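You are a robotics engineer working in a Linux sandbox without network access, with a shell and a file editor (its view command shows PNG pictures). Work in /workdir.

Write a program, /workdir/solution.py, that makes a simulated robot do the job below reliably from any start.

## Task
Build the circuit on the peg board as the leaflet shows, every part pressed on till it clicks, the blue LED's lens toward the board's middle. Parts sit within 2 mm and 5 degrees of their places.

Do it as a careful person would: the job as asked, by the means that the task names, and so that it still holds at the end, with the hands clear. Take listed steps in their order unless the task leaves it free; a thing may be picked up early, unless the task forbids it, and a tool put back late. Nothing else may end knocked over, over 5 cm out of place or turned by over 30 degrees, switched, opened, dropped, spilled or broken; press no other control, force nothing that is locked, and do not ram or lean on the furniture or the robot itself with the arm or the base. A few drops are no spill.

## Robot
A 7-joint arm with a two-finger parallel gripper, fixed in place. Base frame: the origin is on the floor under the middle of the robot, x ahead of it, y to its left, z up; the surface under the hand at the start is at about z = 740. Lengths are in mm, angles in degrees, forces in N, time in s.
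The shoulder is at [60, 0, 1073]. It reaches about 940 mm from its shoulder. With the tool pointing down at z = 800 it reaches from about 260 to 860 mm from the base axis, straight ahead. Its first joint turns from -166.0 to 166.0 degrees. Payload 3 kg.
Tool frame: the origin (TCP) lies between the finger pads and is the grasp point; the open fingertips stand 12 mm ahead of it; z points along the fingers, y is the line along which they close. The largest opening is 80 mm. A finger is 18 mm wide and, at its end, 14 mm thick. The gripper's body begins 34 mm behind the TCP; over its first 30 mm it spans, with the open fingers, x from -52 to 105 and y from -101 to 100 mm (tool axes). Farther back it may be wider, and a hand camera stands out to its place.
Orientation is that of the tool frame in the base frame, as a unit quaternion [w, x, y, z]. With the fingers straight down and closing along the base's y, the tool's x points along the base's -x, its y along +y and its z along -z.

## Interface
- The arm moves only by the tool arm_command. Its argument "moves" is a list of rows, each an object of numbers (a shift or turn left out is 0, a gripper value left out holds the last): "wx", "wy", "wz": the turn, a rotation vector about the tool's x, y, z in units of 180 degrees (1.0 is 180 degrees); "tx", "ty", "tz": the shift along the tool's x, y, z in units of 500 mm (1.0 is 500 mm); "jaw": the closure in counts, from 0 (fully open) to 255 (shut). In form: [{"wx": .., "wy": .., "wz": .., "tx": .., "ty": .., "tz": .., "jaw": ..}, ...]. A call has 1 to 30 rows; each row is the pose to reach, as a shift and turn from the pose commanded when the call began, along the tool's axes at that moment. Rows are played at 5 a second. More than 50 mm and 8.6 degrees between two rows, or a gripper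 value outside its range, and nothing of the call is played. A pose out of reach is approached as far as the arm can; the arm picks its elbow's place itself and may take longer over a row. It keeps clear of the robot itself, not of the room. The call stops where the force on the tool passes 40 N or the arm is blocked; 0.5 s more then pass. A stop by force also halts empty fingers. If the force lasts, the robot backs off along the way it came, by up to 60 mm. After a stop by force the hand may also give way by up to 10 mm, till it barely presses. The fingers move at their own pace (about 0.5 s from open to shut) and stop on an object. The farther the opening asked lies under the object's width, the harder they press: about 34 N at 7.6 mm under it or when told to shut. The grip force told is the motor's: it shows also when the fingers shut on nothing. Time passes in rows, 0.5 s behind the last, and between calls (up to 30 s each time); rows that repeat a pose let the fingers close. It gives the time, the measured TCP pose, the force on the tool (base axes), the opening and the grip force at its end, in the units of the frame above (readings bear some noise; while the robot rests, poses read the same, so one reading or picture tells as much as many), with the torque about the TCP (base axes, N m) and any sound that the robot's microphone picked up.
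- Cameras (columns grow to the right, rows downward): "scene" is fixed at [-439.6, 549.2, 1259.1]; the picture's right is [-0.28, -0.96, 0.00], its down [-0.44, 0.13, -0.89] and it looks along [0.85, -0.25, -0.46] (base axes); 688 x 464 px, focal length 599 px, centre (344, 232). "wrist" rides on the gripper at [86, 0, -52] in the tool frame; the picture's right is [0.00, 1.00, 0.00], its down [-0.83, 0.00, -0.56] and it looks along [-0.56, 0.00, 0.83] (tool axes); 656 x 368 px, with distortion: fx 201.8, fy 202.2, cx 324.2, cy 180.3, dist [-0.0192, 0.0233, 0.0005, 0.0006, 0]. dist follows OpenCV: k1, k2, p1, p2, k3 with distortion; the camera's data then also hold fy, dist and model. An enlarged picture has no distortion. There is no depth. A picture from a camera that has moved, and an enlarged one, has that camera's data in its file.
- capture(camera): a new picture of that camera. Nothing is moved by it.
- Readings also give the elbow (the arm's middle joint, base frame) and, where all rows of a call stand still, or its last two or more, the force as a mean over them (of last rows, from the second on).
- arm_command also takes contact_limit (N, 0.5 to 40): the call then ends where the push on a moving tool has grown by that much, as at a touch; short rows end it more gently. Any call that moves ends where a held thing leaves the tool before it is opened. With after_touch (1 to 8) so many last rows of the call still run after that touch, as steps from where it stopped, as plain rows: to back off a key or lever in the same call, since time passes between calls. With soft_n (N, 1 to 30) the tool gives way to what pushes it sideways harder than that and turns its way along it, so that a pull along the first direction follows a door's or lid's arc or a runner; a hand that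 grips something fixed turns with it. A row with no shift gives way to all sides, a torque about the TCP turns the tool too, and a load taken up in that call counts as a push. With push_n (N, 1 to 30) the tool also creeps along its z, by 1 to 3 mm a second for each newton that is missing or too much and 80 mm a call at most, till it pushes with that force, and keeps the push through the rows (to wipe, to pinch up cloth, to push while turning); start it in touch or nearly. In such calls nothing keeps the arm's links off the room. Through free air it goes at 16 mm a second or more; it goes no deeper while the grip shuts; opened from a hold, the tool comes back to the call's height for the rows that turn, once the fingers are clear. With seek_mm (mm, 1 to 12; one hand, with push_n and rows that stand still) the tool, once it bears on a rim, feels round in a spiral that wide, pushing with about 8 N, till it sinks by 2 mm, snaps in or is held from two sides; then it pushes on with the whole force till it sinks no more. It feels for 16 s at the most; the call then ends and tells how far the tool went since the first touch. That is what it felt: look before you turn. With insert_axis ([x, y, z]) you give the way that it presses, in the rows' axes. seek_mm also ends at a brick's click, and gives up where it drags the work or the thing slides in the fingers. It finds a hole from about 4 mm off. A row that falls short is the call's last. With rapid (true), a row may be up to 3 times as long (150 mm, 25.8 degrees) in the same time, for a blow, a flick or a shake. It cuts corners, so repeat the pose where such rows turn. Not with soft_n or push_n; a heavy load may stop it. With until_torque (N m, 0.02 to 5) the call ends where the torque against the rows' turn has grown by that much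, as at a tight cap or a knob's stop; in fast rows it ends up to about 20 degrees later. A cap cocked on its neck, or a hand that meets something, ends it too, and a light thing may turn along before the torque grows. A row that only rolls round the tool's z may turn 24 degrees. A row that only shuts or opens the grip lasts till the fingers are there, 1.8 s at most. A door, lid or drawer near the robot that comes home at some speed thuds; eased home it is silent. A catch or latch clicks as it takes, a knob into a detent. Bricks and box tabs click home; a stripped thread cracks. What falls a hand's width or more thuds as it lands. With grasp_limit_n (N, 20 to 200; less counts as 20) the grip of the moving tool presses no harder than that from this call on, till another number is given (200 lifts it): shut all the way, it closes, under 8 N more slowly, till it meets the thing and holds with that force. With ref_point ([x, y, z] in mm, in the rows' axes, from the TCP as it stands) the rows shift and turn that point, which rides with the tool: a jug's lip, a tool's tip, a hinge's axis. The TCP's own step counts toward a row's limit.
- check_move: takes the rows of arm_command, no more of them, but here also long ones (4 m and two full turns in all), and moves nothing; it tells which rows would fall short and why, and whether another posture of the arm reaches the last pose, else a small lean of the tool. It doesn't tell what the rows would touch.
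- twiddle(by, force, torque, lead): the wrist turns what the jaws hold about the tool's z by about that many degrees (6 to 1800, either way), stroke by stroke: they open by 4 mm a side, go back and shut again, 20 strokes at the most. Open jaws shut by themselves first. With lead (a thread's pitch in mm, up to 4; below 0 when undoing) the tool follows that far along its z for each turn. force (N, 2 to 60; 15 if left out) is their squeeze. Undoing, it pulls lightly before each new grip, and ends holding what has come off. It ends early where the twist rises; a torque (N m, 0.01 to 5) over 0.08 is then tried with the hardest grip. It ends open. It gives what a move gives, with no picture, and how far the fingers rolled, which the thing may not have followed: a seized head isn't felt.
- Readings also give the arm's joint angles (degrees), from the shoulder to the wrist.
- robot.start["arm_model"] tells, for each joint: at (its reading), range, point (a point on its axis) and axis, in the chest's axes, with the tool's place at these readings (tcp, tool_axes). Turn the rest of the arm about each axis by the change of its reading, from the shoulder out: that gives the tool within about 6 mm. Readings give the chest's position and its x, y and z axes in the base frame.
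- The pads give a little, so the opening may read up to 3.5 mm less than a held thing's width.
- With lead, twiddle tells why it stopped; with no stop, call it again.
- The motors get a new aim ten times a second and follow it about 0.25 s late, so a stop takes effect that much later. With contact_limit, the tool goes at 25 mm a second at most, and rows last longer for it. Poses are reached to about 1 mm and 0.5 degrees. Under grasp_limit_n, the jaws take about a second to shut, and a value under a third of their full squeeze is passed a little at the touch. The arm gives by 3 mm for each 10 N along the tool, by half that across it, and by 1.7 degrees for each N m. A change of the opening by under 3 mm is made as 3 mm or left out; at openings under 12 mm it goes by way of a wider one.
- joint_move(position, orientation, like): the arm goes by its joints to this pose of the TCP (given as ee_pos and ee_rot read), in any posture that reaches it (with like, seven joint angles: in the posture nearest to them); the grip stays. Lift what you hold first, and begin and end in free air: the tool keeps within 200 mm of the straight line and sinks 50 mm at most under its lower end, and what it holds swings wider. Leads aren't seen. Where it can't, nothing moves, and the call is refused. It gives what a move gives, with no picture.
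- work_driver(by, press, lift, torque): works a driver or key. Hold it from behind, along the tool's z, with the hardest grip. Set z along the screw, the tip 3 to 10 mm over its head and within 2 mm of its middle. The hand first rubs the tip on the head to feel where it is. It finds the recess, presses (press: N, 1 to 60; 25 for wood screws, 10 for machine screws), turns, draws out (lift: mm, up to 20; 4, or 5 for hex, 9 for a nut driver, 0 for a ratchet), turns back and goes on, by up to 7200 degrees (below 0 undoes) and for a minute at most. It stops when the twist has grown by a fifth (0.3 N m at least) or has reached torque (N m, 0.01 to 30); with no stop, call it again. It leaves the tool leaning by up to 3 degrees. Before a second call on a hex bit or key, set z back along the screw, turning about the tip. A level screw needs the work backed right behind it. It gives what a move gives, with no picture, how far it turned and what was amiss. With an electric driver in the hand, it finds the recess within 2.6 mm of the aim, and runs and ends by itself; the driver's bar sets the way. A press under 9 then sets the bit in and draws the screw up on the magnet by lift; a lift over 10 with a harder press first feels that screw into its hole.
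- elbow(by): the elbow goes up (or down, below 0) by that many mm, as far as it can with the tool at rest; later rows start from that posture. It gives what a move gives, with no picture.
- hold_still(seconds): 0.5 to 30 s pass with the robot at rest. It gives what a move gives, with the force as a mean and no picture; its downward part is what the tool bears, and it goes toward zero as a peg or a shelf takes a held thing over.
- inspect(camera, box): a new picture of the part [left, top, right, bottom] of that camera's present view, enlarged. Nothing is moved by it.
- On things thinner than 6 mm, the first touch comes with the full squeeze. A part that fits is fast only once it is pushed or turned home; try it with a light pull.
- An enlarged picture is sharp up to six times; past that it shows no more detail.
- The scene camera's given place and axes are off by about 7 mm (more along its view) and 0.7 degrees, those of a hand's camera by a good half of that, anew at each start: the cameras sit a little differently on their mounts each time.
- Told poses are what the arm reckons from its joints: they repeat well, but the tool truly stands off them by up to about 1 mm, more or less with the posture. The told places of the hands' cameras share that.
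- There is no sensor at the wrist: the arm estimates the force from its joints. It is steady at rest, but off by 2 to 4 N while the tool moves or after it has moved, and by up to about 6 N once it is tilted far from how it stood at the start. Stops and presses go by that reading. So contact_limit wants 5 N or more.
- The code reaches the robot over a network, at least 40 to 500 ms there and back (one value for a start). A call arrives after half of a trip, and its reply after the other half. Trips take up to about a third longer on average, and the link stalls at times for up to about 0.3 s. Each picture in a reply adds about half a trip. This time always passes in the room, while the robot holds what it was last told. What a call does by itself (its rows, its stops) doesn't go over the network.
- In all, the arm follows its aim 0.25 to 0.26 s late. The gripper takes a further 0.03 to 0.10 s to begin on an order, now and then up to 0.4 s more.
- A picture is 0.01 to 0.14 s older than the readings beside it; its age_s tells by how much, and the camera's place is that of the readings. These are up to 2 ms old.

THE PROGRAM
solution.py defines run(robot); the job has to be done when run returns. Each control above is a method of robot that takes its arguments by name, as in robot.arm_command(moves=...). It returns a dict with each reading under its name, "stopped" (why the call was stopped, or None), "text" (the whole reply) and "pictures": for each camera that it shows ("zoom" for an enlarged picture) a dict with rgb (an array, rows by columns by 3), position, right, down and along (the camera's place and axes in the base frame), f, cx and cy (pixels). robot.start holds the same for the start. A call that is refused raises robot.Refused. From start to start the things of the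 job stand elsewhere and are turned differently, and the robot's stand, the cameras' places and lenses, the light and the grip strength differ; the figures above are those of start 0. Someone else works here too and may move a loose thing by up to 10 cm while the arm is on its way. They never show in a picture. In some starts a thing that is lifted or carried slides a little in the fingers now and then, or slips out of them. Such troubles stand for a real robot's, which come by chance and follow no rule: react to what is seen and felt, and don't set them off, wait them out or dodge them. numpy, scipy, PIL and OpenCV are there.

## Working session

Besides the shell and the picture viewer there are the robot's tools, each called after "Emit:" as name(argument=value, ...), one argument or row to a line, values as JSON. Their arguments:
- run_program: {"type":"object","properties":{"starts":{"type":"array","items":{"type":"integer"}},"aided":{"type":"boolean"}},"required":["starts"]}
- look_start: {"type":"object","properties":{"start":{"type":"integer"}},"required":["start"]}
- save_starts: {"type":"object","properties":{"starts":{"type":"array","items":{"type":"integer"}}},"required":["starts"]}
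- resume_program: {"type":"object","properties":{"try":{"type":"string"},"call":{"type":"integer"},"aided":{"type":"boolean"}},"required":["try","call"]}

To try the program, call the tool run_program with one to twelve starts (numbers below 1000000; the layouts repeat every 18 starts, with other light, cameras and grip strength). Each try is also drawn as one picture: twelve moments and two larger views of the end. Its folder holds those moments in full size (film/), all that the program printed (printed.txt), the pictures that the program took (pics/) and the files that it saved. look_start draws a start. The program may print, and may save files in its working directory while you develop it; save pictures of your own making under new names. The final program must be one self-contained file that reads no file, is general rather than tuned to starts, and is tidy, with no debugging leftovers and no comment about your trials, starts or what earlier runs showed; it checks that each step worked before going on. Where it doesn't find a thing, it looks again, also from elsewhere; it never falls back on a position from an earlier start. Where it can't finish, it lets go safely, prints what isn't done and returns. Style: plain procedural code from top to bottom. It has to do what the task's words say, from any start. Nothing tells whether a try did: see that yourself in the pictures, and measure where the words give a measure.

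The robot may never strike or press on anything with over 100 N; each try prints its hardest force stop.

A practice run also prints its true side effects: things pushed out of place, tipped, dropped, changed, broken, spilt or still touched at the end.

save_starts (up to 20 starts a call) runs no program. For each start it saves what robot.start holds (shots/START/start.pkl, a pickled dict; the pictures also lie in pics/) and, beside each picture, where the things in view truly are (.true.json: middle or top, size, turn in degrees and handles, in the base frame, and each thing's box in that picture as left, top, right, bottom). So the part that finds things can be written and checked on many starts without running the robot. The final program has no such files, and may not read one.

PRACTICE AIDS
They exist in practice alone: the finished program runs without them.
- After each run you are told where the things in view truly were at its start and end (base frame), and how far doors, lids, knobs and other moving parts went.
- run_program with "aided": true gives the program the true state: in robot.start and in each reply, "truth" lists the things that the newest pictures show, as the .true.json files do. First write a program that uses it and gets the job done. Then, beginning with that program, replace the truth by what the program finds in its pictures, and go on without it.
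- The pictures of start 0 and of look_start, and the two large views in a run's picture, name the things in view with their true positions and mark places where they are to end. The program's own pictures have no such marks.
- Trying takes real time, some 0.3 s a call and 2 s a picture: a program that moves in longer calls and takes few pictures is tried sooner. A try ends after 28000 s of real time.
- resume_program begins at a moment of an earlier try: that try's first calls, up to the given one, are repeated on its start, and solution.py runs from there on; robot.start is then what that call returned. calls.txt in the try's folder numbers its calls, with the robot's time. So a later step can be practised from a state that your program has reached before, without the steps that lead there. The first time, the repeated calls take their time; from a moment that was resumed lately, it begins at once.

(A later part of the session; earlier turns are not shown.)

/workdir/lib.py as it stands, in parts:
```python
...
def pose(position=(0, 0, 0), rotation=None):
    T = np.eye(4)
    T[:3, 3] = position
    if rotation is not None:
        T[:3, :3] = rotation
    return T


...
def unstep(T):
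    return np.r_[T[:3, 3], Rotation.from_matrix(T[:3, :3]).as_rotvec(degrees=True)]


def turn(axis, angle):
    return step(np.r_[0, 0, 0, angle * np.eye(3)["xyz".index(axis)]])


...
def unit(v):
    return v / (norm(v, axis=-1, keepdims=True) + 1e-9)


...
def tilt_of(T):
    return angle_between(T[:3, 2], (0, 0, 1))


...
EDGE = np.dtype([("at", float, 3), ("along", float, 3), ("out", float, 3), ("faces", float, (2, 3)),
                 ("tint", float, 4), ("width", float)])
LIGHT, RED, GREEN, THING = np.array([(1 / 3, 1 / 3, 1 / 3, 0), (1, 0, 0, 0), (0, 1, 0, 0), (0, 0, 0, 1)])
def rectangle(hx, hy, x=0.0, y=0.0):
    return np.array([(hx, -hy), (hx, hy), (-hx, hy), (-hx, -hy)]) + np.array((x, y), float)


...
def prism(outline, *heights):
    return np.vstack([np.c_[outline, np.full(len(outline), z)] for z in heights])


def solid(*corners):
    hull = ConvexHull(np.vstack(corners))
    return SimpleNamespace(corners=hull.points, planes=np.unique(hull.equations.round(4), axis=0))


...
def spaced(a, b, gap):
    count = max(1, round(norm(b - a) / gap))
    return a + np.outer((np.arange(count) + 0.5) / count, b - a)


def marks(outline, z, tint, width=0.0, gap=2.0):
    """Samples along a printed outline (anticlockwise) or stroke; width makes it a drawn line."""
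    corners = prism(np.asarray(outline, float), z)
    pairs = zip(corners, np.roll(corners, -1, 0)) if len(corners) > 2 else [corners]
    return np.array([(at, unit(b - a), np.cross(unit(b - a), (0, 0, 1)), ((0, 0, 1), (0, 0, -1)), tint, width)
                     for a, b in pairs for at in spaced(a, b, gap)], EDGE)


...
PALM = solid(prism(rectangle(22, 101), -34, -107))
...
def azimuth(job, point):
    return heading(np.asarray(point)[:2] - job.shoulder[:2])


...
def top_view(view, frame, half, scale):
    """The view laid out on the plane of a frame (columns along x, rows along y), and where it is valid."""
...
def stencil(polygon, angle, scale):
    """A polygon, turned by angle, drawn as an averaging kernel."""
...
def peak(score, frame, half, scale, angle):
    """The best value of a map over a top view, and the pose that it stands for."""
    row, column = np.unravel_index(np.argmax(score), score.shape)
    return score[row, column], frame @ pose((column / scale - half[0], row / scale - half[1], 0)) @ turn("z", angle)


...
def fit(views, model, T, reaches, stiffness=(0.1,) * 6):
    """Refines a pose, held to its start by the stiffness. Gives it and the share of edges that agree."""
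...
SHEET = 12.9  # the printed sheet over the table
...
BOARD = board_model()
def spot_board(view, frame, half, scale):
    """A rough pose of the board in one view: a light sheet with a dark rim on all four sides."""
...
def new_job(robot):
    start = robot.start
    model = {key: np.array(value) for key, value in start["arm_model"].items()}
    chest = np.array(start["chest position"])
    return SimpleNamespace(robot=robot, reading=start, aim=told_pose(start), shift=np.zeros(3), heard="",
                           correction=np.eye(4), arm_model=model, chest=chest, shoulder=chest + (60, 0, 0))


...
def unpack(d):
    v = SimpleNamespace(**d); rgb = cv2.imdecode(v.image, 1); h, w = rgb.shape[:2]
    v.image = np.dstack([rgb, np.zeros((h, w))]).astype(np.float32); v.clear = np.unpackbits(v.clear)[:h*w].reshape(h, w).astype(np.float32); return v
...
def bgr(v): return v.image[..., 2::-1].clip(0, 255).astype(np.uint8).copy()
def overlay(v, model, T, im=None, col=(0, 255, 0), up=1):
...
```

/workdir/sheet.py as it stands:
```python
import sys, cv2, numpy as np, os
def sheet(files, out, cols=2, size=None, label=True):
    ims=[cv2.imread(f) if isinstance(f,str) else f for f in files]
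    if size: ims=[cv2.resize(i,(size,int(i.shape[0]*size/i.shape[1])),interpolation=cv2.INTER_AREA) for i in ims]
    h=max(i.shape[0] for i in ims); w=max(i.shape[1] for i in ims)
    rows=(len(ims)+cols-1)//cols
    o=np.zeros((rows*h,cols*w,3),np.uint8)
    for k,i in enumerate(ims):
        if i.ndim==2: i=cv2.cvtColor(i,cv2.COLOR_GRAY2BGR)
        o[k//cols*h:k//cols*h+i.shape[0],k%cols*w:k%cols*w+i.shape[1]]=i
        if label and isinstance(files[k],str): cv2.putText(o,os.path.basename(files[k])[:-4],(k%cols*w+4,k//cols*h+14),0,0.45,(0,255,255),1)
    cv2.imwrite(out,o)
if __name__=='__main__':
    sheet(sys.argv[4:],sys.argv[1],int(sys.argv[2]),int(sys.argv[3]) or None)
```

Emit:
run_program(
  starts=[6,7,8,9,10,11,12,13,14,15,16,17],
)

```text
start 6: the program ran to its end; ended at 44 s after 22 calls; force stops 0; side effects: none; picture: runs/010_start6/film.png
truly, at the start (base frame, mm): peg board middle [417.0, 444.0, 750.0], turned -45.0 degrees; battery block middle [241.0, 724.0, 757.0], turned 51.0 degrees; six-stud link middle [204.0, 663.0, 751.0], turned -43.0 degrees; six-stud link middle [173.0, 633.0, 751.0], turned -45.0 degrees; three-stud link middle [106.0, 639.0, 751.0], turned -47.0 degrees; three-stud link middle [64.0, 586.0, 751.0], turned 71.0 degrees; three-stud link middle [319.0, 669.0, 751.0], turned -90.0 degrees; two-stud link middle [157.0, 482.0, 751.0], turned -131.0 degrees; two-stud link middle [183.0, 442.0, 745.0], turned -27.0 degrees; two-stud link middle [172.0, 573.0, 751.0], turned -179.0 degrees; two-stud link middle [297.0, 591.0, 746.0], turned 49.0 degrees; slide switch module middle [654.0, 157.0, 751.0], turned -29.0 degrees; fuse module middle [582.0, 72.0, 749.0], turned -38.0 degrees;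 resistor module middle [456.0, 200.0, 749.0], turned -47.0 degrees; resistor module middle [599.0, 141.0, 751.0], turned -43.0 degrees; resistor module middle [602.0, 293.0, 751.0], turned -43.0 degrees
truly, at the end (base frame, mm): peg board middle [417.0, 444.0, 750.0], turned -45.0 degrees; battery block middle [241.0, 724.0, 757.0], turned 51.0 degrees; six-stud link middle [204.0, 663.0, 751.0], turned -43.0 degrees; six-stud link middle [173.0, 633.0, 751.0], turned -45.0 degrees; three-stud link middle [106.0, 639.0, 751.0], turned -47.0 degrees; three-stud link middle [64.0, 586.0, 751.0], turned 71.0 degrees; three-stud link middle [319.0, 669.0, 751.0], turned -90.0 degrees; two-stud link middle [157.0, 482.0, 751.0], turned -131.0 degrees; two-stud link middle [183.0, 442.0, 745.0], turned -27.0 degrees; two-stud link middle [172.0, 573.0, 751.0], turned -179.0 degrees; two-stud link middle [297.0, 591.0, 746.0], turned 49.0 degrees; slide switch module middle [654.0, 157.0, 751.0], turned -29.0 degrees; fuse module middle [582.0, 72.0, 749.0], turned -38.0 degrees; resistor module middle [456.0, 200.0, 749.0], turned -47.0 degrees; resistor module middle [599.0, 141.0, 751.0], turned -43.0 degrees; resistor module middle [602.0, 293.0, 751.0], turned -43.0 degrees
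True [417.59 444.29 753.01   0.01   0.05 -45.13] [ 2.25 -0.65 -2.26  0.05 -0.42 -0.07] spread [0.08 0.03 0.08 0.03 0.04 0.02] [0.98 0.91 1.   0.98 0.97 0.98]
wall 61 sim 43.2 22:13:00

start 7: the program ran to its end; ended at 35 s after 22 calls; force stops 0; side effects: none; picture: runs/010_start7/film.png
truly, at the start (base frame, mm): peg board middle [501.0, 446.0, 750.0], turned -46.0 degrees; battery block middle [279.0, 755.0, 757.0], turned -132.0 degrees; six-stud link middle [270.0, 659.0, 751.0], turned -41.0 degrees; six-stud link middle [241.0, 628.0, 751.0], turned -43.0 degrees; three-stud link middle [216.0, 601.0, 751.0], turned -29.0 degrees; three-stud link middle [254.0, 457.0, 748.0], turned 139.0 degrees; three-stud link middle [144.0, 600.0, 751.0], turned -44.0 degrees; two-stud link middle [255.0, 531.0, 751.0], turned -65.0 degrees; two-stud link middle [169.0, 542.0, 751.0], turned -140.0 degrees; two-stud link middle [326.0, 552.0, 749.0], turned -172.0 degrees; two-stud link middle [360.0, 674.0, 751.0], turned -39.0 degrees; slide switch module middle [745.0, 150.0, 749.0], turned -71.0 degrees; fuse module middle [569.0, 134.0, 749.0], turned -98.0 degrees; resistor module middle [529.0, 184.0, 749.0], turned 56.0 degrees; resistor module middle [672.0, 136.0, 751.0], turned -41.0 degrees; resistor module middle [671.0, 288.0, 751.0], turned -42.0 degrees
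truly, at the end (base frame, mm): peg board middle [501.0, 446.0, 750.0], turned -46.0 degrees; battery block middle [279.0, 755.0, 757.0], turned -132.0 degrees; six-stud link middle [270.0, 659.0, 751.0], turned -41.0 degrees; six-stud link middle [241.0, 628.0, 751.0], turned -43.0 degrees; three-stud link middle [216.0, 601.0, 751.0], turned -29.0 degrees; three-stud link middle [254.0, 457.0, 748.0], turned 139.0 degrees; three-stud link middle [144.0, 600.0, 751.0], turned -44.0 degrees; two-stud link middle [255.0, 531.0, 751.0], turned -65.0 degrees; two-stud link middle [169.0, 542.0, 751.0], turned -140.0 degrees; two-stud link middle [326.0, 552.0, 749.0], turned -172.0 degrees; two-stud link middle [360.0, 674.0, 751.0], turned -39.0 degrees; slide switch module middle [745.0, 150.0, 749.0], turned -71.0 degrees; fuse module middle [569.0, 134.0, 749.0], turned -98.0 degrees; resistor module middle [529.0, 184.0, 749.0], turned 56.0 degrees; resistor module middle [672.0, 136.0, 751.0], turned -41.0 degrees; resistor module middle [671.0, 288.0, 751.0], turned -42.0 degrees
True [501.61 445.09 753.09   0.01   0.03 -45.82] [ 2.99  5.15 -0.29 -0.51  0.11  0.26] spread [0.11 0.06 0.1  0.07 0.06 0.01] [0.99 0.89 0.99 0.97 0.97 0.96]
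wall 50 sim 34.8 22:13:47

start 8: the program ran to its end; ended at 35 s after 22 calls; force stops 0; side effects: none; picture: runs/010_start8/film.png
truly, at the start (base frame, mm): peg board middle [418.0, 440.0, 750.0], turned -42.0 degrees; battery block middle [225.0, 791.0, 757.0], turned 9.0 degrees; six-stud link middle [207.0, 680.0, 751.0], turned -45.0 degrees; six-stud link middle [175.0, 651.0, 751.0], turned -48.0 degrees; three-stud link middle [109.0, 661.0, 751.0], turned -50.0 degrees; three-stud link middle [154.0, 593.0, 751.0], turned 39.0 degrees; three-stud link middle [77.0, 632.0, 751.0], turned -49.0 degrees; two-stud link middle [172.0, 527.0, 751.0], turned 147.0 degrees; two-stud link middle [46.0, 602.0, 751.0], turned -51.0 degrees; two-stud link middle [113.0, 528.0, 751.0], turned -51.0 degrees; two-stud link middle [269.0, 691.0, 751.0], turned -143.0 degrees; slide switch module middle [654.0, 155.0, 751.0], turned -33.0 degrees; fuse module middle [561.0, 62.0, 749.0], turned 171.0 degrees; resistor module middle [490.0, 138.0, 749.0], turned 41.0 degrees; resistor module middle [600.0, 132.0, 751.0], turned -43.0 degrees; resistor module middle [604.0, 284.0, 751.0], turned -44.0 degrees
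truly, at the end (base frame, mm): peg board middle [418.0, 440.0, 750.0], turned -42.0 degrees; battery block middle [225.0, 791.0, 757.0], turned 9.0 degrees; six-stud link middle [207.0, 680.0, 751.0], turned -45.0 degrees; six-stud link middle [175.0, 651.0, 751.0], turned -48.0 degrees; three-stud link middle [109.0, 661.0, 751.0], turned -50.0 degrees; three-stud link middle [154.0, 593.0, 751.0], turned 39.0 degrees; three-stud link middle [77.0, 632.0, 751.0], turned -49.0 degrees; two-stud link middle [172.0, 527.0, 751.0], turned 147.0 degrees; two-stud link middle [46.0, 602.0, 751.0], turned -51.0 degrees; two-stud link middle [113.0, 528.0, 751.0], turned -51.0 degrees; two-stud link middle [269.0, 691.0, 751.0], turned -143.0 degrees; slide switch module middle [654.0, 155.0, 751.0], turned -33.0 degrees; fuse module middle [561.0, 62.0, 749.0], turned 171.0 degrees; resistor module middle [490.0, 138.0, 749.0], turned 41.0 degrees; resistor module middle [600.0, 132.0, 751.0], turned -43.0 degrees; resistor module middle [604.0, 284.0, 751.0], turned -44.0 degrees
True [417.51 439.79 752.49  -0.04  -0.   -42.17] [ 0.48  1.89  6.65  0.25 -0.11 -0.13] spread [0.13 0.05 0.17 0.04 0.02 0.01] [0.98 0.89 0.99 0.98 0.97 0.98]
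wall 53 sim 34.7 22:12:52

start 9: the program ran to its end; ended at 46 s after 22 calls; force stops 0; side effects: none; picture: runs/010_start9/film.png
truly, at the start (base frame, mm): peg board middle [350.0, 442.0, 750.0], turned -132.0 degrees; battery block middle [201.0, 830.0, 755.0], turned 146.0 degrees; six-stud link middle [226.0, 669.0, 751.0], turned 150.0 degrees; six-stud link middle [138.0, 668.0, 751.0], turned -45.0 degrees; three-stud link middle [71.0, 675.0, 751.0], turned -47.0 degrees; three-stud link middle [210.0, 568.0, 748.0], turned -86.0 degrees; three-stud link middle [18.0, 621.0, 751.0], turned -136.0 degrees; two-stud link middle [126.0, 518.0, 751.0], turned 64.0 degrees; two-stud link middle [325.0, 689.0, 748.0], turned -116.0 degrees; two-stud link middle [82.0, 542.0, 751.0], turned -49.0 degrees; two-stud link middle [279.0, 712.0, 751.0], turned -160.0 degrees; slide switch module middle [604.0, 209.0, 751.0], turned -44.0 degrees; fuse module middle [500.0, 163.0, 751.0], turned -45.0 degrees; resistor module middle [402.0, 223.0, 749.0], turned 15.0 degrees; resistor module middle [566.0, 172.0, 751.0], turned -41.0 degrees; resistor module middle [519.0, 249.0, 751.0], turned 42.0 degrees
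truly, at the end (base frame, mm): peg board middle [299.0, 430.0, 750.0], turned -132.0 degrees; battery block middle [201.0, 830.0, 755.0], turned 146.0 degrees; six-stud link middle [226.0, 669.0, 751.0], turned 150.0 degrees; six-stud link middle [138.0, 668.0, 751.0], turned -45.0 degrees; three-stud link middle [71.0, 675.0, 751.0], turned -47.0 degrees; three-stud link middle [210.0, 568.0, 748.0], turned -86.0 degrees; three-stud link middle [18.0, 621.0, 751.0], turned -136.0 degrees; two-stud link middle [126.0, 518.0, 751.0], turned 64.0 degrees; two-stud link middle [325.0, 689.0, 748.0], turned -116.0 degrees; two-stud link middle [82.0, 542.0, 751.0], turned -49.0 degrees; two-stud link middle [279.0, 712.0, 751.0], turned -160.0 degrees; slide switch module middle [604.0, 209.0, 751.0], turned -44.0 degrees; fuse module middle [500.0, 163.0, 751.0], turned -45.0 degrees; resistor module middle [402.0, 223.0, 749.0], turned 15.0 degrees; resistor module middle [566.0, 172.0, 751.0], turned -41.0 degrees; resistor module middle [519.0, 249.0, 751.0], turned 42.0 degrees
True [ 348.97  441.76  752.64    0.02   -0.03 -132.46] [ 1.69 -0.09 -7.54  0.42  0.49 -0.29] spread [0.3  0.29 0.42 0.49 0.49 0.3 ] [0.98 0.97 0.96 0.96 0.98 0.07]
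wall 67 sim 45.3 22:13:35

start 10: the program ran to its end; ended at 37 s after 22 calls; force stops 0; side effects: none; picture: runs/010_start10/film.png
truly, at the start (base frame, mm): peg board middle [412.0, 384.0, 750.0], turned -46.0 degrees; battery block middle [317.0, 608.0, 757.0], turned 20.0 degrees; six-stud link middle [233.0, 712.0, 751.0], turned 111.0 degrees; six-stud link middle [173.0, 562.0, 751.0], turned -45.0 degrees; three-stud link middle [172.0, 677.0, 751.0], turned 136.0 degrees; three-stud link middle [223.0, 459.0, 751.0], turned 50.0 degrees; three-stud link middle [76.0, 538.0, 751.0], turned -46.0 degrees; two-stud link middle [122.0, 478.0, 751.0], turned 130.0 degrees; two-stud link middle [24.0, 528.0, 751.0], turned -97.0 degrees; two-stud link middle [117.0, 436.0, 751.0], turned -49.0 degrees; two-stud link middle [165.0, 398.0, 749.0], turned -59.0 degrees; slide switch module middle [628.0, 123.0, 751.0], turned -44.0 degrees; fuse module middle [559.0, 2.0, 749.0], turned -4.0 degrees; resistor module middle [468.0, 123.0, 751.0], turned -72.0 degrees; resistor module middle [615.0, 54.0, 749.0], turned 141.0 degrees; resistor module middle [588.0, 237.0, 751.0], turned -42.0 degrees
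truly, at the end (base frame, mm): peg board middle [412.0, 384.0, 750.0], turned -46.0 degrees; battery block middle [317.0, 608.0, 757.0], turned 20.0 degrees; six-stud link middle [233.0, 712.0, 751.0], turned 111.0 degrees; six-stud link middle [173.0, 562.0, 751.0], turned -45.0 degrees; three-stud link middle [172.0, 677.0, 751.0], turned 136.0 degrees; three-stud link middle [223.0, 459.0, 751.0], turned 50.0 degrees; three-stud link middle [76.0, 538.0, 751.0], turned -46.0 degrees; two-stud link middle [122.0, 478.0, 751.0], turned 130.0 degrees; two-stud link middle [24.0, 528.0, 751.0], turned -97.0 degrees; two-stud link middle [117.0, 436.0, 751.0], turned -49.0 degrees; two-stud link middle [165.0, 398.0, 749.0], turned -59.0 degrees; slide switch module middle [628.0, 123.0, 751.0], turned -44.0 degrees; fuse module middle [559.0, 2.0, 749.0], turned -4.0 degrees; resistor module middle [468.0, 123.0, 751.0], turned -72.0 degrees; resistor module middle [615.0, 54.0, 749.0], turned 141.0 degrees; resistor module middle [588.0, 237.0, 751.0], turned -42.0 degrees
True [412.18 384.6  752.73   0.03  -0.03 -46.04] [ 1.48 -4.68  0.92 -0.28  0.24  0.34] spread [0.18 0.03 0.13 0.03 0.03 0.01] [0.99 0.91 0.99 0.99 0.97 0.98]
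wall 56 sim 37.0 22:12:58

start 11: the program ran to its end; ended at 35 s after 22 calls; force stops 0; side effects: none; picture: runs/010_start11/film.png
truly, at the start (base frame, mm): peg board middle [358.0, 475.0, 750.0], turned -46.0 degrees; battery block middle [159.0, 796.0, 757.0], turned -81.0 degrees; six-stud link middle [160.0, 696.0, 751.0], turned -40.0 degrees; six-stud link middle [131.0, 665.0, 751.0], turned -42.0 degrees; three-stud link middle [64.0, 668.0, 751.0], turned -44.0 degrees; three-stud link middle [141.0, 598.0, 751.0], turned -46.0 degrees; three-stud link middle [26.0, 613.0, 751.0], turned 110.0 degrees; two-stud link middle [116.0, 556.0, 751.0], turned -78.0 degrees; two-stud link middle [259.0, 648.0, 751.0], turned 73.0 degrees; two-stud link middle [81.0, 536.0, 751.0], turned -46.0 degrees; two-stud link middle [279.0, 710.0, 751.0], turned -72.0 degrees; slide switch module middle [613.0, 199.0, 751.0], turned -52.0 degrees; fuse module middle [527.0, 136.0, 751.0], turned -56.0 degrees; resistor module middle [454.0, 183.0, 748.0], turned 25.0 degrees; resistor module middle [570.0, 167.0, 751.0], turned -50.0 degrees; resistor module middle [591.0, 317.0, 751.0], turned -50.0 degrees
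truly, at the end (base frame, mm): peg board middle [358.0, 475.0, 750.0], turned -46.0 degrees; battery block middle [159.0, 796.0, 757.0], turned -81.0 degrees; six-stud link middle [160.0, 696.0, 751.0], turned -40.0 degrees; six-stud link middle [131.0, 665.0, 751.0], turned -42.0 degrees; three-stud link middle [64.0, 668.0, 751.0], turned -44.0 degrees; three-stud link middle [141.0, 598.0, 751.0], turned -46.0 degrees; three-stud link middle [26.0, 613.0, 751.0], turned 110.0 degrees; two-stud link middle [116.0, 556.0, 751.0], turned -78.0 degrees; two-stud link middle [259.0, 648.0, 751.0], turned 73.0 degrees; two-stud link middle [81.0, 536.0, 751.0], turned -46.0 degrees; two-stud link middle [279.0, 710.0, 751.0], turned -72.0 degrees; slide switch module middle [613.0, 199.0, 751.0], turned -52.0 degrees; fuse module middle [527.0, 136.0, 751.0], turned -56.0 degrees; resistor module middle [454.0, 183.0, 748.0], turned 25.0 degrees; resistor module middle [570.0, 167.0, 751.0], turned -50.0 degrees; resistor module middle [591.0, 317.0, 751.0], turned -50.0 degrees
True [358.71 474.12 752.86   0.02  -0.12 -45.5 ] [-0.6   2.71  3.01 -0.13  0.01 -0.13] spread [0.18 0.06 0.09 0.02 0.03 0.02] [0.99 0.98 0.99 0.99 0.97 0.98]
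wall 53 sim 34.7 22:13:21

start 12: the program ran to its end; ended at 45 s after 22 calls; force stops 0; side effects: none; picture: runs/010_start12/film.png
truly, at the start (base frame, mm): peg board middle [355.0, 455.0, 750.0], turned -133.0 degrees; battery block middle [207.0, 764.0, 757.0], turned -147.0 degrees; six-stud link middle [164.0, 705.0, 751.0], turned -41.0 degrees; six-stud link middle [268.0, 648.0, 749.0], turned 40.0 degrees; three-stud link middle [67.0, 679.0, 751.0], turned -45.0 degrees; three-stud link middle [149.0, 528.0, 750.0], turned -161.0 degrees; three-stud link middle [37.0, 647.0, 751.0], turned -45.0 degrees; two-stud link middle [70.0, 719.0, 751.0], turned 129.0 degrees; two-stud link middle [-9.0, 636.0, 751.0], turned -177.0 degrees; two-stud link middle [81.0, 546.0, 751.0], turned -47.0 degrees; two-stud link middle [125.0, 622.0, 751.0], turned 36.0 degrees; slide switch module middle [580.0, 204.0, 751.0], turned 108.0 degrees; fuse module middle [572.0, 95.0, 751.0], turned 30.0 degrees; resistor module middle [455.0, 194.0, 751.0], turned -37.0 degrees; resistor module middle [399.0, 262.0, 745.0], turned -126.0 degrees; resistor module middle [549.0, 322.0, 751.0], turned -33.0 degrees
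truly, at the end (base frame, mm): peg board middle [355.0, 455.0, 750.0], turned -133.0 degrees; battery block middle [207.0, 764.0, 757.0], turned -147.0 degrees; six-stud link middle [164.0, 705.0, 751.0], turned -41.0 degrees; six-stud link middle [268.0, 648.0, 749.0], turned 40.0 degrees; three-stud link middle [67.0, 679.0, 751.0], turned -45.0 degrees; three-stud link middle [149.0, 528.0, 750.0], turned -161.0 degrees; three-stud link middle [37.0, 647.0, 751.0], turned -45.0 degrees; two-stud link middle [70.0, 719.0, 751.0], turned 129.0 degrees; two-stud link middle [-9.0, 636.0, 751.0], turned -177.0 degrees; two-stud link middle [81.0, 546.0, 751.0], turned -47.0 degrees; two-stud link middle [125.0, 622.0, 751.0], turned 36.0 degrees; slide switch module middle [580.0, 204.0, 751.0], turned 108.0 degrees; fuse module middle [572.0, 95.0, 751.0], turned 30.0 degrees; resistor module middle [455.0, 194.0, 751.0], turned -37.0 degrees; resistor module middle [399.0, 262.0, 745.0], turned -126.0 degrees; resistor module middle [549.0, 322.0, 751.0], turned -33.0 degrees
True [ 354.32  456.    753.9     0.06    0.06 -132.56] [-0.56 -1.62 -3.92 -0.09  0.28 -0.06] spread [0.06 0.09 0.17 0.07 0.05 0.01] [0.97 0.96 0.95 0.97 0.98 0.98]
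wall 58 sim 44.4 22:13:56

start 13: the program ran to its end; ended at 46 s after 22 calls; force stops 0; side effects: none; picture: runs/010_start13/film.png
truly, at the start (base frame, mm): peg board middle [470.0, 364.0, 750.0], turned -45.0 degrees; battery block middle [293.0, 725.0, 757.0], turned -112.0 degrees; six-stud link middle [279.0, 598.0, 751.0], turned -44.0 degrees; six-stud link middle [248.0, 568.0, 751.0], turned -46.0 degrees; three-stud link middle [220.0, 406.0, 751.0], turned 57.0 degrees; three-stud link middle [353.0, 485.0, 745.0], turned 50.0 degrees; three-stud link middle [137.0, 563.0, 751.0], turned 144.0 degrees; two-stud link middle [377.0, 551.0, 751.0], turned -20.0 degrees; two-stud link middle [217.0, 479.0, 751.0], turned 35.0 degrees; two-stud link middle [175.0, 491.0, 751.0], turned 29.0 degrees; two-stud link middle [329.0, 615.0, 751.0], turned -4.0 degrees; slide switch module middle [710.0, 103.0, 751.0], turned -44.0 degrees; fuse module middle [602.0, 31.0, 749.0], turned -170.0 degrees; resistor module middle [479.0, 143.0, 748.0], turned 131.0 degrees; resistor module middle [672.0, 66.0, 751.0], turned -41.0 degrees; blue led module middle [602.0, 197.0, 751.0], turned -38.0 degrees
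truly, at the end (base frame, mm): peg board middle [470.0, 364.0, 750.0], turned -45.0 degrees; battery block middle [293.0, 725.0, 757.0], turned -112.0 degrees; six-stud link middle [279.0, 598.0, 751.0], turned -44.0 degrees; six-stud link middle [248.0, 568.0, 751.0], turned -46.0 degrees; three-stud link middle [220.0, 406.0, 751.0], turned 57.0 degrees; three-stud link middle [353.0, 485.0, 745.0], turned 50.0 degrees; three-stud link middle [137.0, 563.0, 751.0], turned 144.0 degrees; two-stud link middle [377.0, 551.0, 751.0], turned -20.0 degrees; two-stud link middle [217.0, 479.0, 751.0], turned 35.0 degrees; two-stud link middle [175.0, 491.0, 751.0], turned 29.0 degrees; two-stud link middle [329.0, 615.0, 751.0], turned -4.0 degrees; slide switch module middle [710.0, 103.0, 751.0], turned -44.0 degrees; fuse module middle [602.0, 31.0, 749.0], turned -170.0 degrees; resistor module middle [479.0, 143.0, 748.0], turned 131.0 degrees; resistor module middle [672.0, 66.0, 751.0], turned -41.0 degrees; resistor module middle [799.0, 219.0, 748.0], turned -42.0 degrees
True [470.3  364.34 753.22   0.01  -0.02 -45.02] [-6.55 -3.12 -6.27 -0.4   0.28 -0.06] spread [0.07 0.04 0.08 0.05 0.07 0.02] [0.98 0.94 0.99 0.98 0.97 0.98]
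wall 61 sim 44.6 22:13:32

start 14: the program ran to its end; ended at 36 s after 22 calls; force stops 0; side effects: none; picture: runs/010_start14/film.png
truly, at the start (base frame, mm): peg board middle [399.0, 435.0, 750.0], turned -45.0 degrees; battery block middle [223.0, 782.0, 757.0], turned -87.0 degrees; six-stud link middle [172.0, 695.0, 751.0], turned -52.0 degrees; six-stud link middle [173.0, 633.0, 751.0], turned -45.0 degrees; three-stud link middle [172.0, 450.0, 748.0], turned 153.0 degrees; three-stud link middle [219.0, 519.0, 749.0], turned -116.0 degrees; three-stud link middle [76.0, 609.0, 751.0], turned -46.0 degrees; two-stud link middle [148.0, 537.0, 751.0], turned -46.0 degrees; two-stud link middle [47.0, 586.0, 751.0], turned 112.0 degrees; two-stud link middle [274.0, 670.0, 751.0], turned -178.0 degrees; two-stud link middle [321.0, 621.0, 749.0], turned 177.0 degrees; slide switch module middle [639.0, 174.0, 751.0], turned -44.0 degrees; fuse module middle [569.0, 62.0, 751.0], turned 160.0 degrees; resistor module middle [493.0, 132.0, 749.0], turned 70.0 degrees; resistor module middle [602.0, 137.0, 751.0], turned -41.0 degrees; resistor module middle [626.0, 358.0, 751.0], turned 153.0 degrees
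truly, at the end (base frame, mm): peg board middle [399.0, 435.0, 750.0], turned -45.0 degrees; battery block middle [223.0, 782.0, 757.0], turned -87.0 degrees; six-stud link middle [172.0, 695.0, 751.0], turned -52.0 degrees; six-stud link middle [173.0, 633.0, 751.0], turned -45.0 degrees; three-stud link middle [172.0, 450.0, 748.0], turned 153.0 degrees; three-stud link middle [219.0, 519.0, 749.0], turned -116.0 degrees; three-stud link middle [76.0, 609.0, 751.0], turned -46.0 degrees; two-stud link middle [148.0, 537.0, 751.0], turned -46.0 degrees; two-stud link middle [47.0, 586.0, 751.0], turned 112.0 degrees; two-stud link middle [274.0, 670.0, 751.0], turned -178.0 degrees; two-stud link middle [321.0, 621.0, 749.0], turned 177.0 degrees; slide switch module middle [639.0, 174.0, 751.0], turned -44.0 degrees; fuse module middle [569.0, 62.0, 751.0], turned 160.0 degrees; resistor module middle [493.0, 132.0, 749.0], turned 70.0 degrees; resistor module middle [602.0, 137.0, 751.0], turned -41.0 degrees; resistor module middle [626.0, 358.0, 751.0], turned 153.0 degrees
True [399.88 435.75 753.77   0.01  -0.04 -44.87] [-4.68 -0.19  3.13  0.07  0.15  0.25] spread [0.08 0.09 0.13 0.07 0.07 0.01] [0.99 0.95 0.99 0.99 0.97 0.99]
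wall 51 sim 35.5 22:13:51

start 15: the program ran to its end; ended at 35 s after 22 calls; force stops 0; side effects: none; picture: runs/010_start15/film.png
truly, at the start (base frame, mm): peg board middle [391.0, 438.0, 750.0], turned -144.0 degrees; battery block middle [208.0, 760.0, 757.0], turned -44.0 degrees; six-stud link middle [194.0, 676.0, 751.0], turned -44.0 degrees; six-stud link middle [161.0, 635.0, 751.0], turned 132.0 degrees; three-stud link middle [250.0, 714.0, 751.0], turned 48.0 degrees; three-stud link middle [172.0, 457.0, 745.0], turned 42.0 degrees; three-stud link middle [65.0, 625.0, 751.0], turned -47.0 degrees; two-stud link middle [162.0, 540.0, 751.0], turned 178.0 degrees; two-stud link middle [35.0, 593.0, 751.0], turned -50.0 degrees; two-stud link middle [104.0, 521.0, 751.0], turned -50.0 degrees; two-stud link middle [332.0, 682.0, 751.0], turned 29.0 degrees; slide switch module middle [642.0, 167.0, 751.0], turned -49.0 degrees; fuse module middle [550.0, 68.0, 749.0], turned 22.0 degrees; resistor module middle [483.0, 159.0, 749.0], turned 90.0 degrees; resistor module middle [602.0, 133.0, 751.0], turned -46.0 degrees; resistor module middle [690.0, 334.0, 748.0], turned 138.0 degrees
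truly, at the end (base frame, mm): peg board middle [403.0, 369.0, 750.0], turned -146.0 degrees; battery block middle [208.0, 760.0, 757.0], turned -44.0 degrees; six-stud link middle [194.0, 676.0, 751.0], turned -44.0 degrees; six-stud link middle [161.0, 635.0, 751.0], turned 132.0 degrees; three-stud link middle [250.0, 714.0, 751.0], turned 48.0 degrees; three-stud link middle [172.0, 457.0, 745.0], turned 42.0 degrees; three-stud link middle [65.0, 625.0, 751.0], turned -47.0 degrees; two-stud link middle [162.0, 540.0, 751.0], turned 178.0 degrees; two-stud link middle [35.0, 593.0, 751.0], turned -50.0 degrees; two-stud link middle [104.0, 521.0, 751.0], turned -50.0 degrees; two-stud link middle [332.0, 682.0, 751.0], turned 29.0 degrees; slide switch module middle [642.0, 167.0, 751.0], turned -49.0 degrees; fuse module middle [550.0, 68.0, 749.0], turned 22.0 degrees; resistor module middle [483.0, 159.0, 749.0], turned 90.0 degrees; resistor module middle [602.0, 133.0, 751.0], turned -46.0 degrees; resistor module middle [690.0, 334.0, 748.0], turned 138.0 degrees
True [ 392.35  438.63  753.84    0.1     0.08 -144.5 ] [ 5.05 -0.4  -4.9  -0.15 -0.33 -0.04] spread [0.17 0.47 0.34 0.42 0.05 0.22] [0.96 0.96 0.98 0.97 0.98 0.05]
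wall 55 sim 34.6 22:13:24

start 16: the program ran to its end; ended at 35 s after 22 calls; force stops 0; side effects: none; picture: runs/010_start16/film.png
truly, at the start (base frame, mm): peg board middle [440.0, 489.0, 750.0], turned -46.0 degrees; battery block middle [244.0, 801.0, 757.0], turned -41.0 degrees; six-stud link middle [228.0, 724.0, 751.0], turned -50.0 degrees; six-stud link middle [205.0, 686.0, 751.0], turned -43.0 degrees; three-stud link middle [138.0, 691.0, 751.0], turned -45.0 degrees; three-stud link middle [286.0, 616.0, 751.0], turned -139.0 degrees; three-stud link middle [86.0, 628.0, 751.0], turned 109.0 degrees; two-stud link middle [194.0, 635.0, 751.0], turned 36.0 degrees; two-stud link middle [300.0, 712.0, 751.0], turned 127.0 degrees; two-stud link middle [153.0, 558.0, 751.0], turned -47.0 degrees; two-stud link middle [195.0, 524.0, 751.0], turned -151.0 degrees; slide switch module middle [680.0, 221.0, 751.0], turned -39.0 degrees; fuse module middle [577.0, 125.0, 749.0], turned 123.0 degrees; resistor module middle [494.0, 224.0, 749.0], turned -66.0 degrees; resistor module middle [646.0, 181.0, 751.0], turned -37.0 degrees; resistor module middle [633.0, 331.0, 751.0], turned -38.0 degrees
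truly, at the end (base frame, mm): peg board middle [440.0, 489.0, 750.0], turned -46.0 degrees; battery block middle [244.0, 801.0, 757.0], turned -41.0 degrees; six-stud link middle [228.0, 724.0, 751.0], turned -50.0 degrees; six-stud link middle [205.0, 686.0, 751.0], turned -43.0 degrees; three-stud link middle [138.0, 691.0, 751.0], turned -45.0 degrees; three-stud link middle [286.0, 616.0, 751.0], turned -139.0 degrees; three-stud link middle [86.0, 628.0, 751.0], turned 109.0 degrees; two-stud link middle [194.0, 635.0, 751.0], turned 36.0 degrees; two-stud link middle [300.0, 712.0, 751.0], turned 127.0 degrees; two-stud link middle [153.0, 558.0, 751.0], turned -47.0 degrees; two-stud link middle [195.0, 524.0, 751.0], turned -151.0 degrees; slide switch module middle [680.0, 221.0, 751.0], turned -39.0 degrees; fuse module middle [577.0, 125.0, 749.0], turned 123.0 degrees; resistor module middle [494.0, 224.0, 749.0], turned -66.0 degrees; resistor module middle [646.0, 181.0, 751.0], turned -37.0 degrees; resistor module middle [633.0, 331.0, 751.0], turned -38.0 degrees
True [438.82 488.66 753.24  -0.02  -0.04 -45.53] [ 0.   -0.3  -0.66  0.45 -0.06 -0.18] spread [0.12 0.14 0.16 0.07 0.03 0.01] [0.99 0.97 0.99 0.99 0.97 0.99]
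wall 53 sim 34.6 22:12:56

start 17: the program ran to its end; ended at 37 s after 22 calls; force stops 0; side effects: none; picture: runs/010_start17/film.png
truly, at the start (base frame, mm): peg board middle [465.0, 477.0, 750.0], turned -146.0 degrees; battery block middle [272.0, 833.0, 757.0], turned -45.0 degrees; six-stud link middle [256.0, 750.0, 751.0], turned -45.0 degrees; six-stud link middle [224.0, 721.0, 751.0], turned -48.0 degrees; three-stud link middle [157.0, 730.0, 751.0], turned -49.0 degrees; three-stud link middle [417.0, 682.0, 745.0], turned -161.0 degrees; three-stud link middle [126.0, 701.0, 751.0], turned -49.0 degrees; two-stud link middle [194.0, 626.0, 751.0], turned -49.0 degrees; two-stud link middle [98.0, 659.0, 751.0], turned -11.0 degrees; two-stud link middle [271.0, 566.0, 745.0], turned -139.0 degrees; two-stud link middle [328.0, 789.0, 751.0], turned -148.0 degrees; slide switch module middle [726.0, 244.0, 751.0], turned -40.0 degrees; fuse module middle [656.0, 164.0, 751.0], turned -44.0 degrees; resistor module middle [572.0, 214.0, 749.0], turned 65.0 degrees; resistor module middle [691.0, 204.0, 751.0], turned -38.0 degrees; resistor module middle [714.0, 434.0, 749.0], turned 53.0 degrees
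truly, at the end (base frame, mm): peg board middle [465.0, 477.0, 750.0], turned -146.0 degrees; battery block middle [272.0, 833.0, 757.0], turned -45.0 degrees; six-stud link middle [256.0, 750.0, 751.0], turned -45.0 degrees; six-stud link middle [224.0, 721.0, 751.0], turned -48.0 degrees; three-stud link middle [157.0, 730.0, 751.0], turned -49.0 degrees; three-stud link middle [417.0, 682.0, 745.0], turned -161.0 degrees; three-stud link middle [126.0, 701.0, 751.0], turned -49.0 degrees; two-stud link middle [194.0, 626.0, 751.0], turned -49.0 degrees; two-stud link middle [98.0, 659.0, 751.0], turned -11.0 degrees; two-stud link middle [271.0, 566.0, 745.0], turned -139.0 degrees; two-stud link middle [328.0, 789.0, 751.0], turned -148.0 degrees; slide switch module middle [726.0, 244.0, 751.0], turned -40.0 degrees; fuse module middle [656.0, 164.0, 751.0], turned -44.0 degrees; resistor module middle [572.0, 214.0, 749.0], turned 65.0 degrees; resistor module middle [691.0, 204.0, 751.0], turned -38.0 degrees; resistor module middle [714.0, 434.0, 749.0], turned 53.0 degrees
True [ 463.73  477.48  752.77   -0.04    0.09 -145.63] [ 0.47  1.12 10.5   0.22  0.04  0.29] spread [0.06 0.1  0.16 0.03 0.06 0.02] [0.98 0.96 0.99 0.98 0.98 0.97]
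wall 52 sim 36.8 22:13:53
```

```bash
cd /workdir && cat > data.py <<'E'
from lib import *
import pickle, glob
from sheet import sheet
def wide(s):
    d=pickle.load(open(glob.glob(f'runs/0[01][09]_start{s}/wide.pkl')[0],'rb'))
    job=new_job(SimpleNamespace(start=pickle.load(open(f'shots/{s}/start.pkl','rb'))))
    job.board=d['board']; job.correction=d['correction']; job.table=job.board[2,3]-SHEET
    W=[unpack(v) for v in d['wide']]
    if s in (1,9,15):
        r=spot_board(W[0],pose(job.board[:3,3]),(300,300),.4)
        job.board=max([fit(W,BOARD,r@turn('z',f),(14,10,6,3,2,1)) for f in (0,180)],key=lambda f:f[1])[0]
    return job,W,d
E
cat > t3.py <<'E'
from data import *
ims=[]
for s in (6,9,12,15,17,10):
    job,W,d=wide(s)
    F=pose((*job.board[:2,3],job.table))@turn('z',azimuth(job,job.board[:3,3])-90)
    im,valid=top_view(W[0],F,(650,380),0.5)
    ims.append((im[::-1,:,2::-1]*valid[::-1,:,None]).astype(np.uint8))
for s in (6,9,17):
    job,W,d=wide(s); ims.append(bgr(unpack(d['fingers'])))
sheet(ims,'view/a.png',3)
E
python3 t3.py
```

```text
(no output)
```

View /workdir/view/a.png

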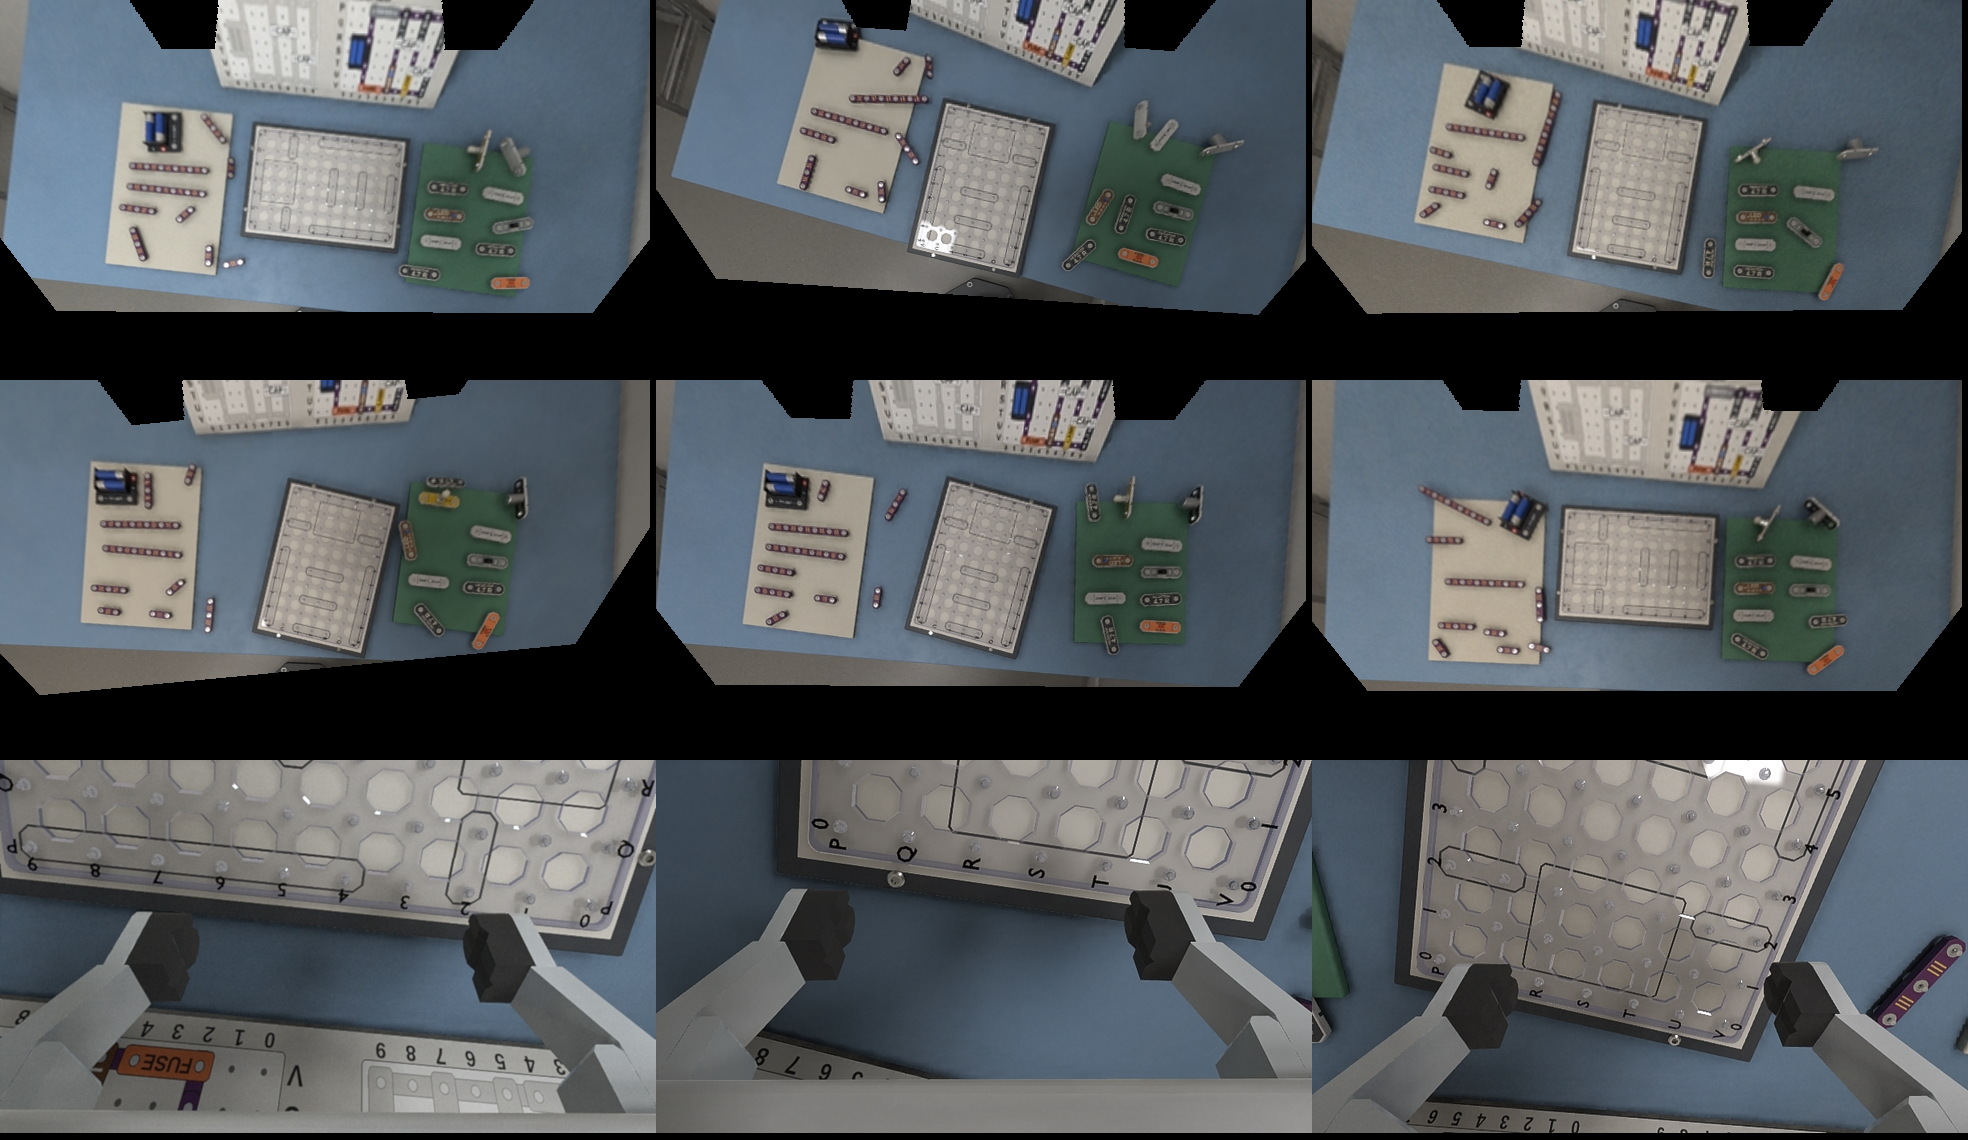

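```bash
cd /workdir && cat > t4.py <<'E'
from data import *
def stroke(a,b,out,tint,gap=1.):
    a,b=np.array(a,float),np.array(b,float); n=unit(np.array((1,0,-1.)))
    return np.array([(at,unit(b-a),out,(n,-n),tint,0) for at in spaced(a,b,gap)],EDGE)
def pads(o,p):
    E=[]
    for s in(-1,1):
        E+=[stroke((9,s*(o/2+p[0]),-5),(9,s*(o/2+p[0]),10),(0,s,0),-LIGHT),
            stroke((-7,s*(o/2+p[1]),p[2]),(7,s*(o/2+p[1]),p[2]),(0,s,0),-LIGHT),
            stroke((9,s*(o/2+3),p[3]),(9,s*(o/2+9),p[3]),(0,0,1),-LIGHT,.5),
            stroke((-9,s*(o/2+3),p[4]),(-9,s*(o/2+7),p[4]),(-1,0,0),-LIGHT,.5)]
    return SimpleNamespace(edges=np.concatenate(E),solids=[PALM])
V=[]
for s in range(6,18):
    job,W,d=wide(s); v=unpack(d['fingers']); v.clear[:]=1; V.append(v)
p=np.array([10,8,-7,12,-7.])
ims=[overlay(v,pads(v.opening,p),v.tool,up=2)[200:] for v in V[:4]]
sheet(ims,'view/a.png',1)
E
python3 t4.py; cat > t5.py <<'E'
from data import *
def leaf(hw,h,lean):
    return SimpleNamespace(edges=marks(rectangle(hw,h/2,0,h/2),0,LIGHT,gap=8),solids=[solid(prism(rectangle(hw,h/2,0,h/2),-.3,-1))])
ims=[]
for s in range(18):
    job,W,d=wide(s)
    F=pose((*job.board[:2,3],job.table))@turn('z',azimuth(job,job.board[:3,3])-90)@pose((0,250,0))
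    half=(450,250); sc=.4
    im,valid=top_view(W[0],F,half,sc)
    paper=cv2.dilate(np.log(im[...,0]+10),np.ones((5,5)))
    pk=[]
    for a in range(-40,41,2):
        f=lambda *r: cv2.filter2D(paper,-1,stencil(rectangle(*r),a,sc))
        ins=np.min([f(60,8,x,10) for x in(-145,0,145)],0)
        out=np.max([f(205,3,0,-12),f(8,12,-240,0),f(8,12,240,0)],0)
        pk.append(peak(ins-out,F,half,sc,a))
    scv,L=max(pk,key=lambda p:p[0])
    T,sh=fit(W,leaf(215,300,0),L@turn('x',55),(30,20,12,8,5,3),(.01,)*6)
    print(s,round(scv,2),round(sh,2),unstep(inv(L)@T),tilt_of(T))
    if s%3==0: ims.append(overlay(W[0],leaf(215,300,0),T))
sheet(ims,'view/b.png',3)
E
python3 t5.py
```

```text
0 0.39 0.51 [ 2.26  2.04 -6.59 61.4  -2.36  1.43] 61.44596521060341
1 0.42 0.58 [ 1.17 -5.58  5.17 56.24 -2.73 -3.45] 56.30125116495631
2 0.45 0.47 [  7.38   7.17 -11.62  62.37   1.8   -2.1 ] 62.39003389220896
3 0.49 0.67 [23.76 -4.59  6.08 57.34 -1.4   0.33] 57.36162160068972
4 0.46 0.71 [-2.83 -6.68  5.23 60.6  -0.92 -1.16] 60.609466144493894
5 0.5 0.47 [ 10.72  16.97 -26.52  64.93   0.97   1.08] 64.93359611656336
6 0.48 0.77 [ 5.69 -3.63  1.36 63.74 -0.5  -0.13] 63.740271273685984
7 0.45 0.58 [ 10.59  20.79 -29.62  68.25   3.11  -0.23] 68.3214757551654
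8 0.41 0.5 [ 5.76  2.86 -8.65 83.76  1.41  1.7 ] 83.76801302114295
9 0.61 0.56 [-7.32 -3.7   6.32 49.13 -1.24 -0.8 ] 49.1438577545497
10 0.43 0.58 [ 14.25 -13.44  13.08  54.7   -3.43  -1.6 ] 54.804531192375144
11 0.55 0.65 [ 4.79 -3.66  2.22 59.26 -2.16 -1.21] 59.29563503726125
12 0.51 0.75 [ 8.04 -3.57  1.29 63.06 -1.03 -0.29] 63.07104710189141
13 0.53 0.62 [13.64  4.11 -8.31 61.52 -3.26 -0.33] 61.602257095907305
14 0.51 0.66 [ 2.11 -7.86  7.64 55.91 -2.38 -0.65] 55.9601632528954
15 0.5 0.58 [  5.57  13.31 -17.82  58.28   4.34   0.68] 58.44249926460976
16 0.55 0.69 [-13.47  -2.19   3.51  56.17  -2.38  -1.89] 56.22259143545041
17 0.56 0.57 [-1.51 -8.78  7.25 48.29 -1.02 -0.38] 48.30009715746648
```

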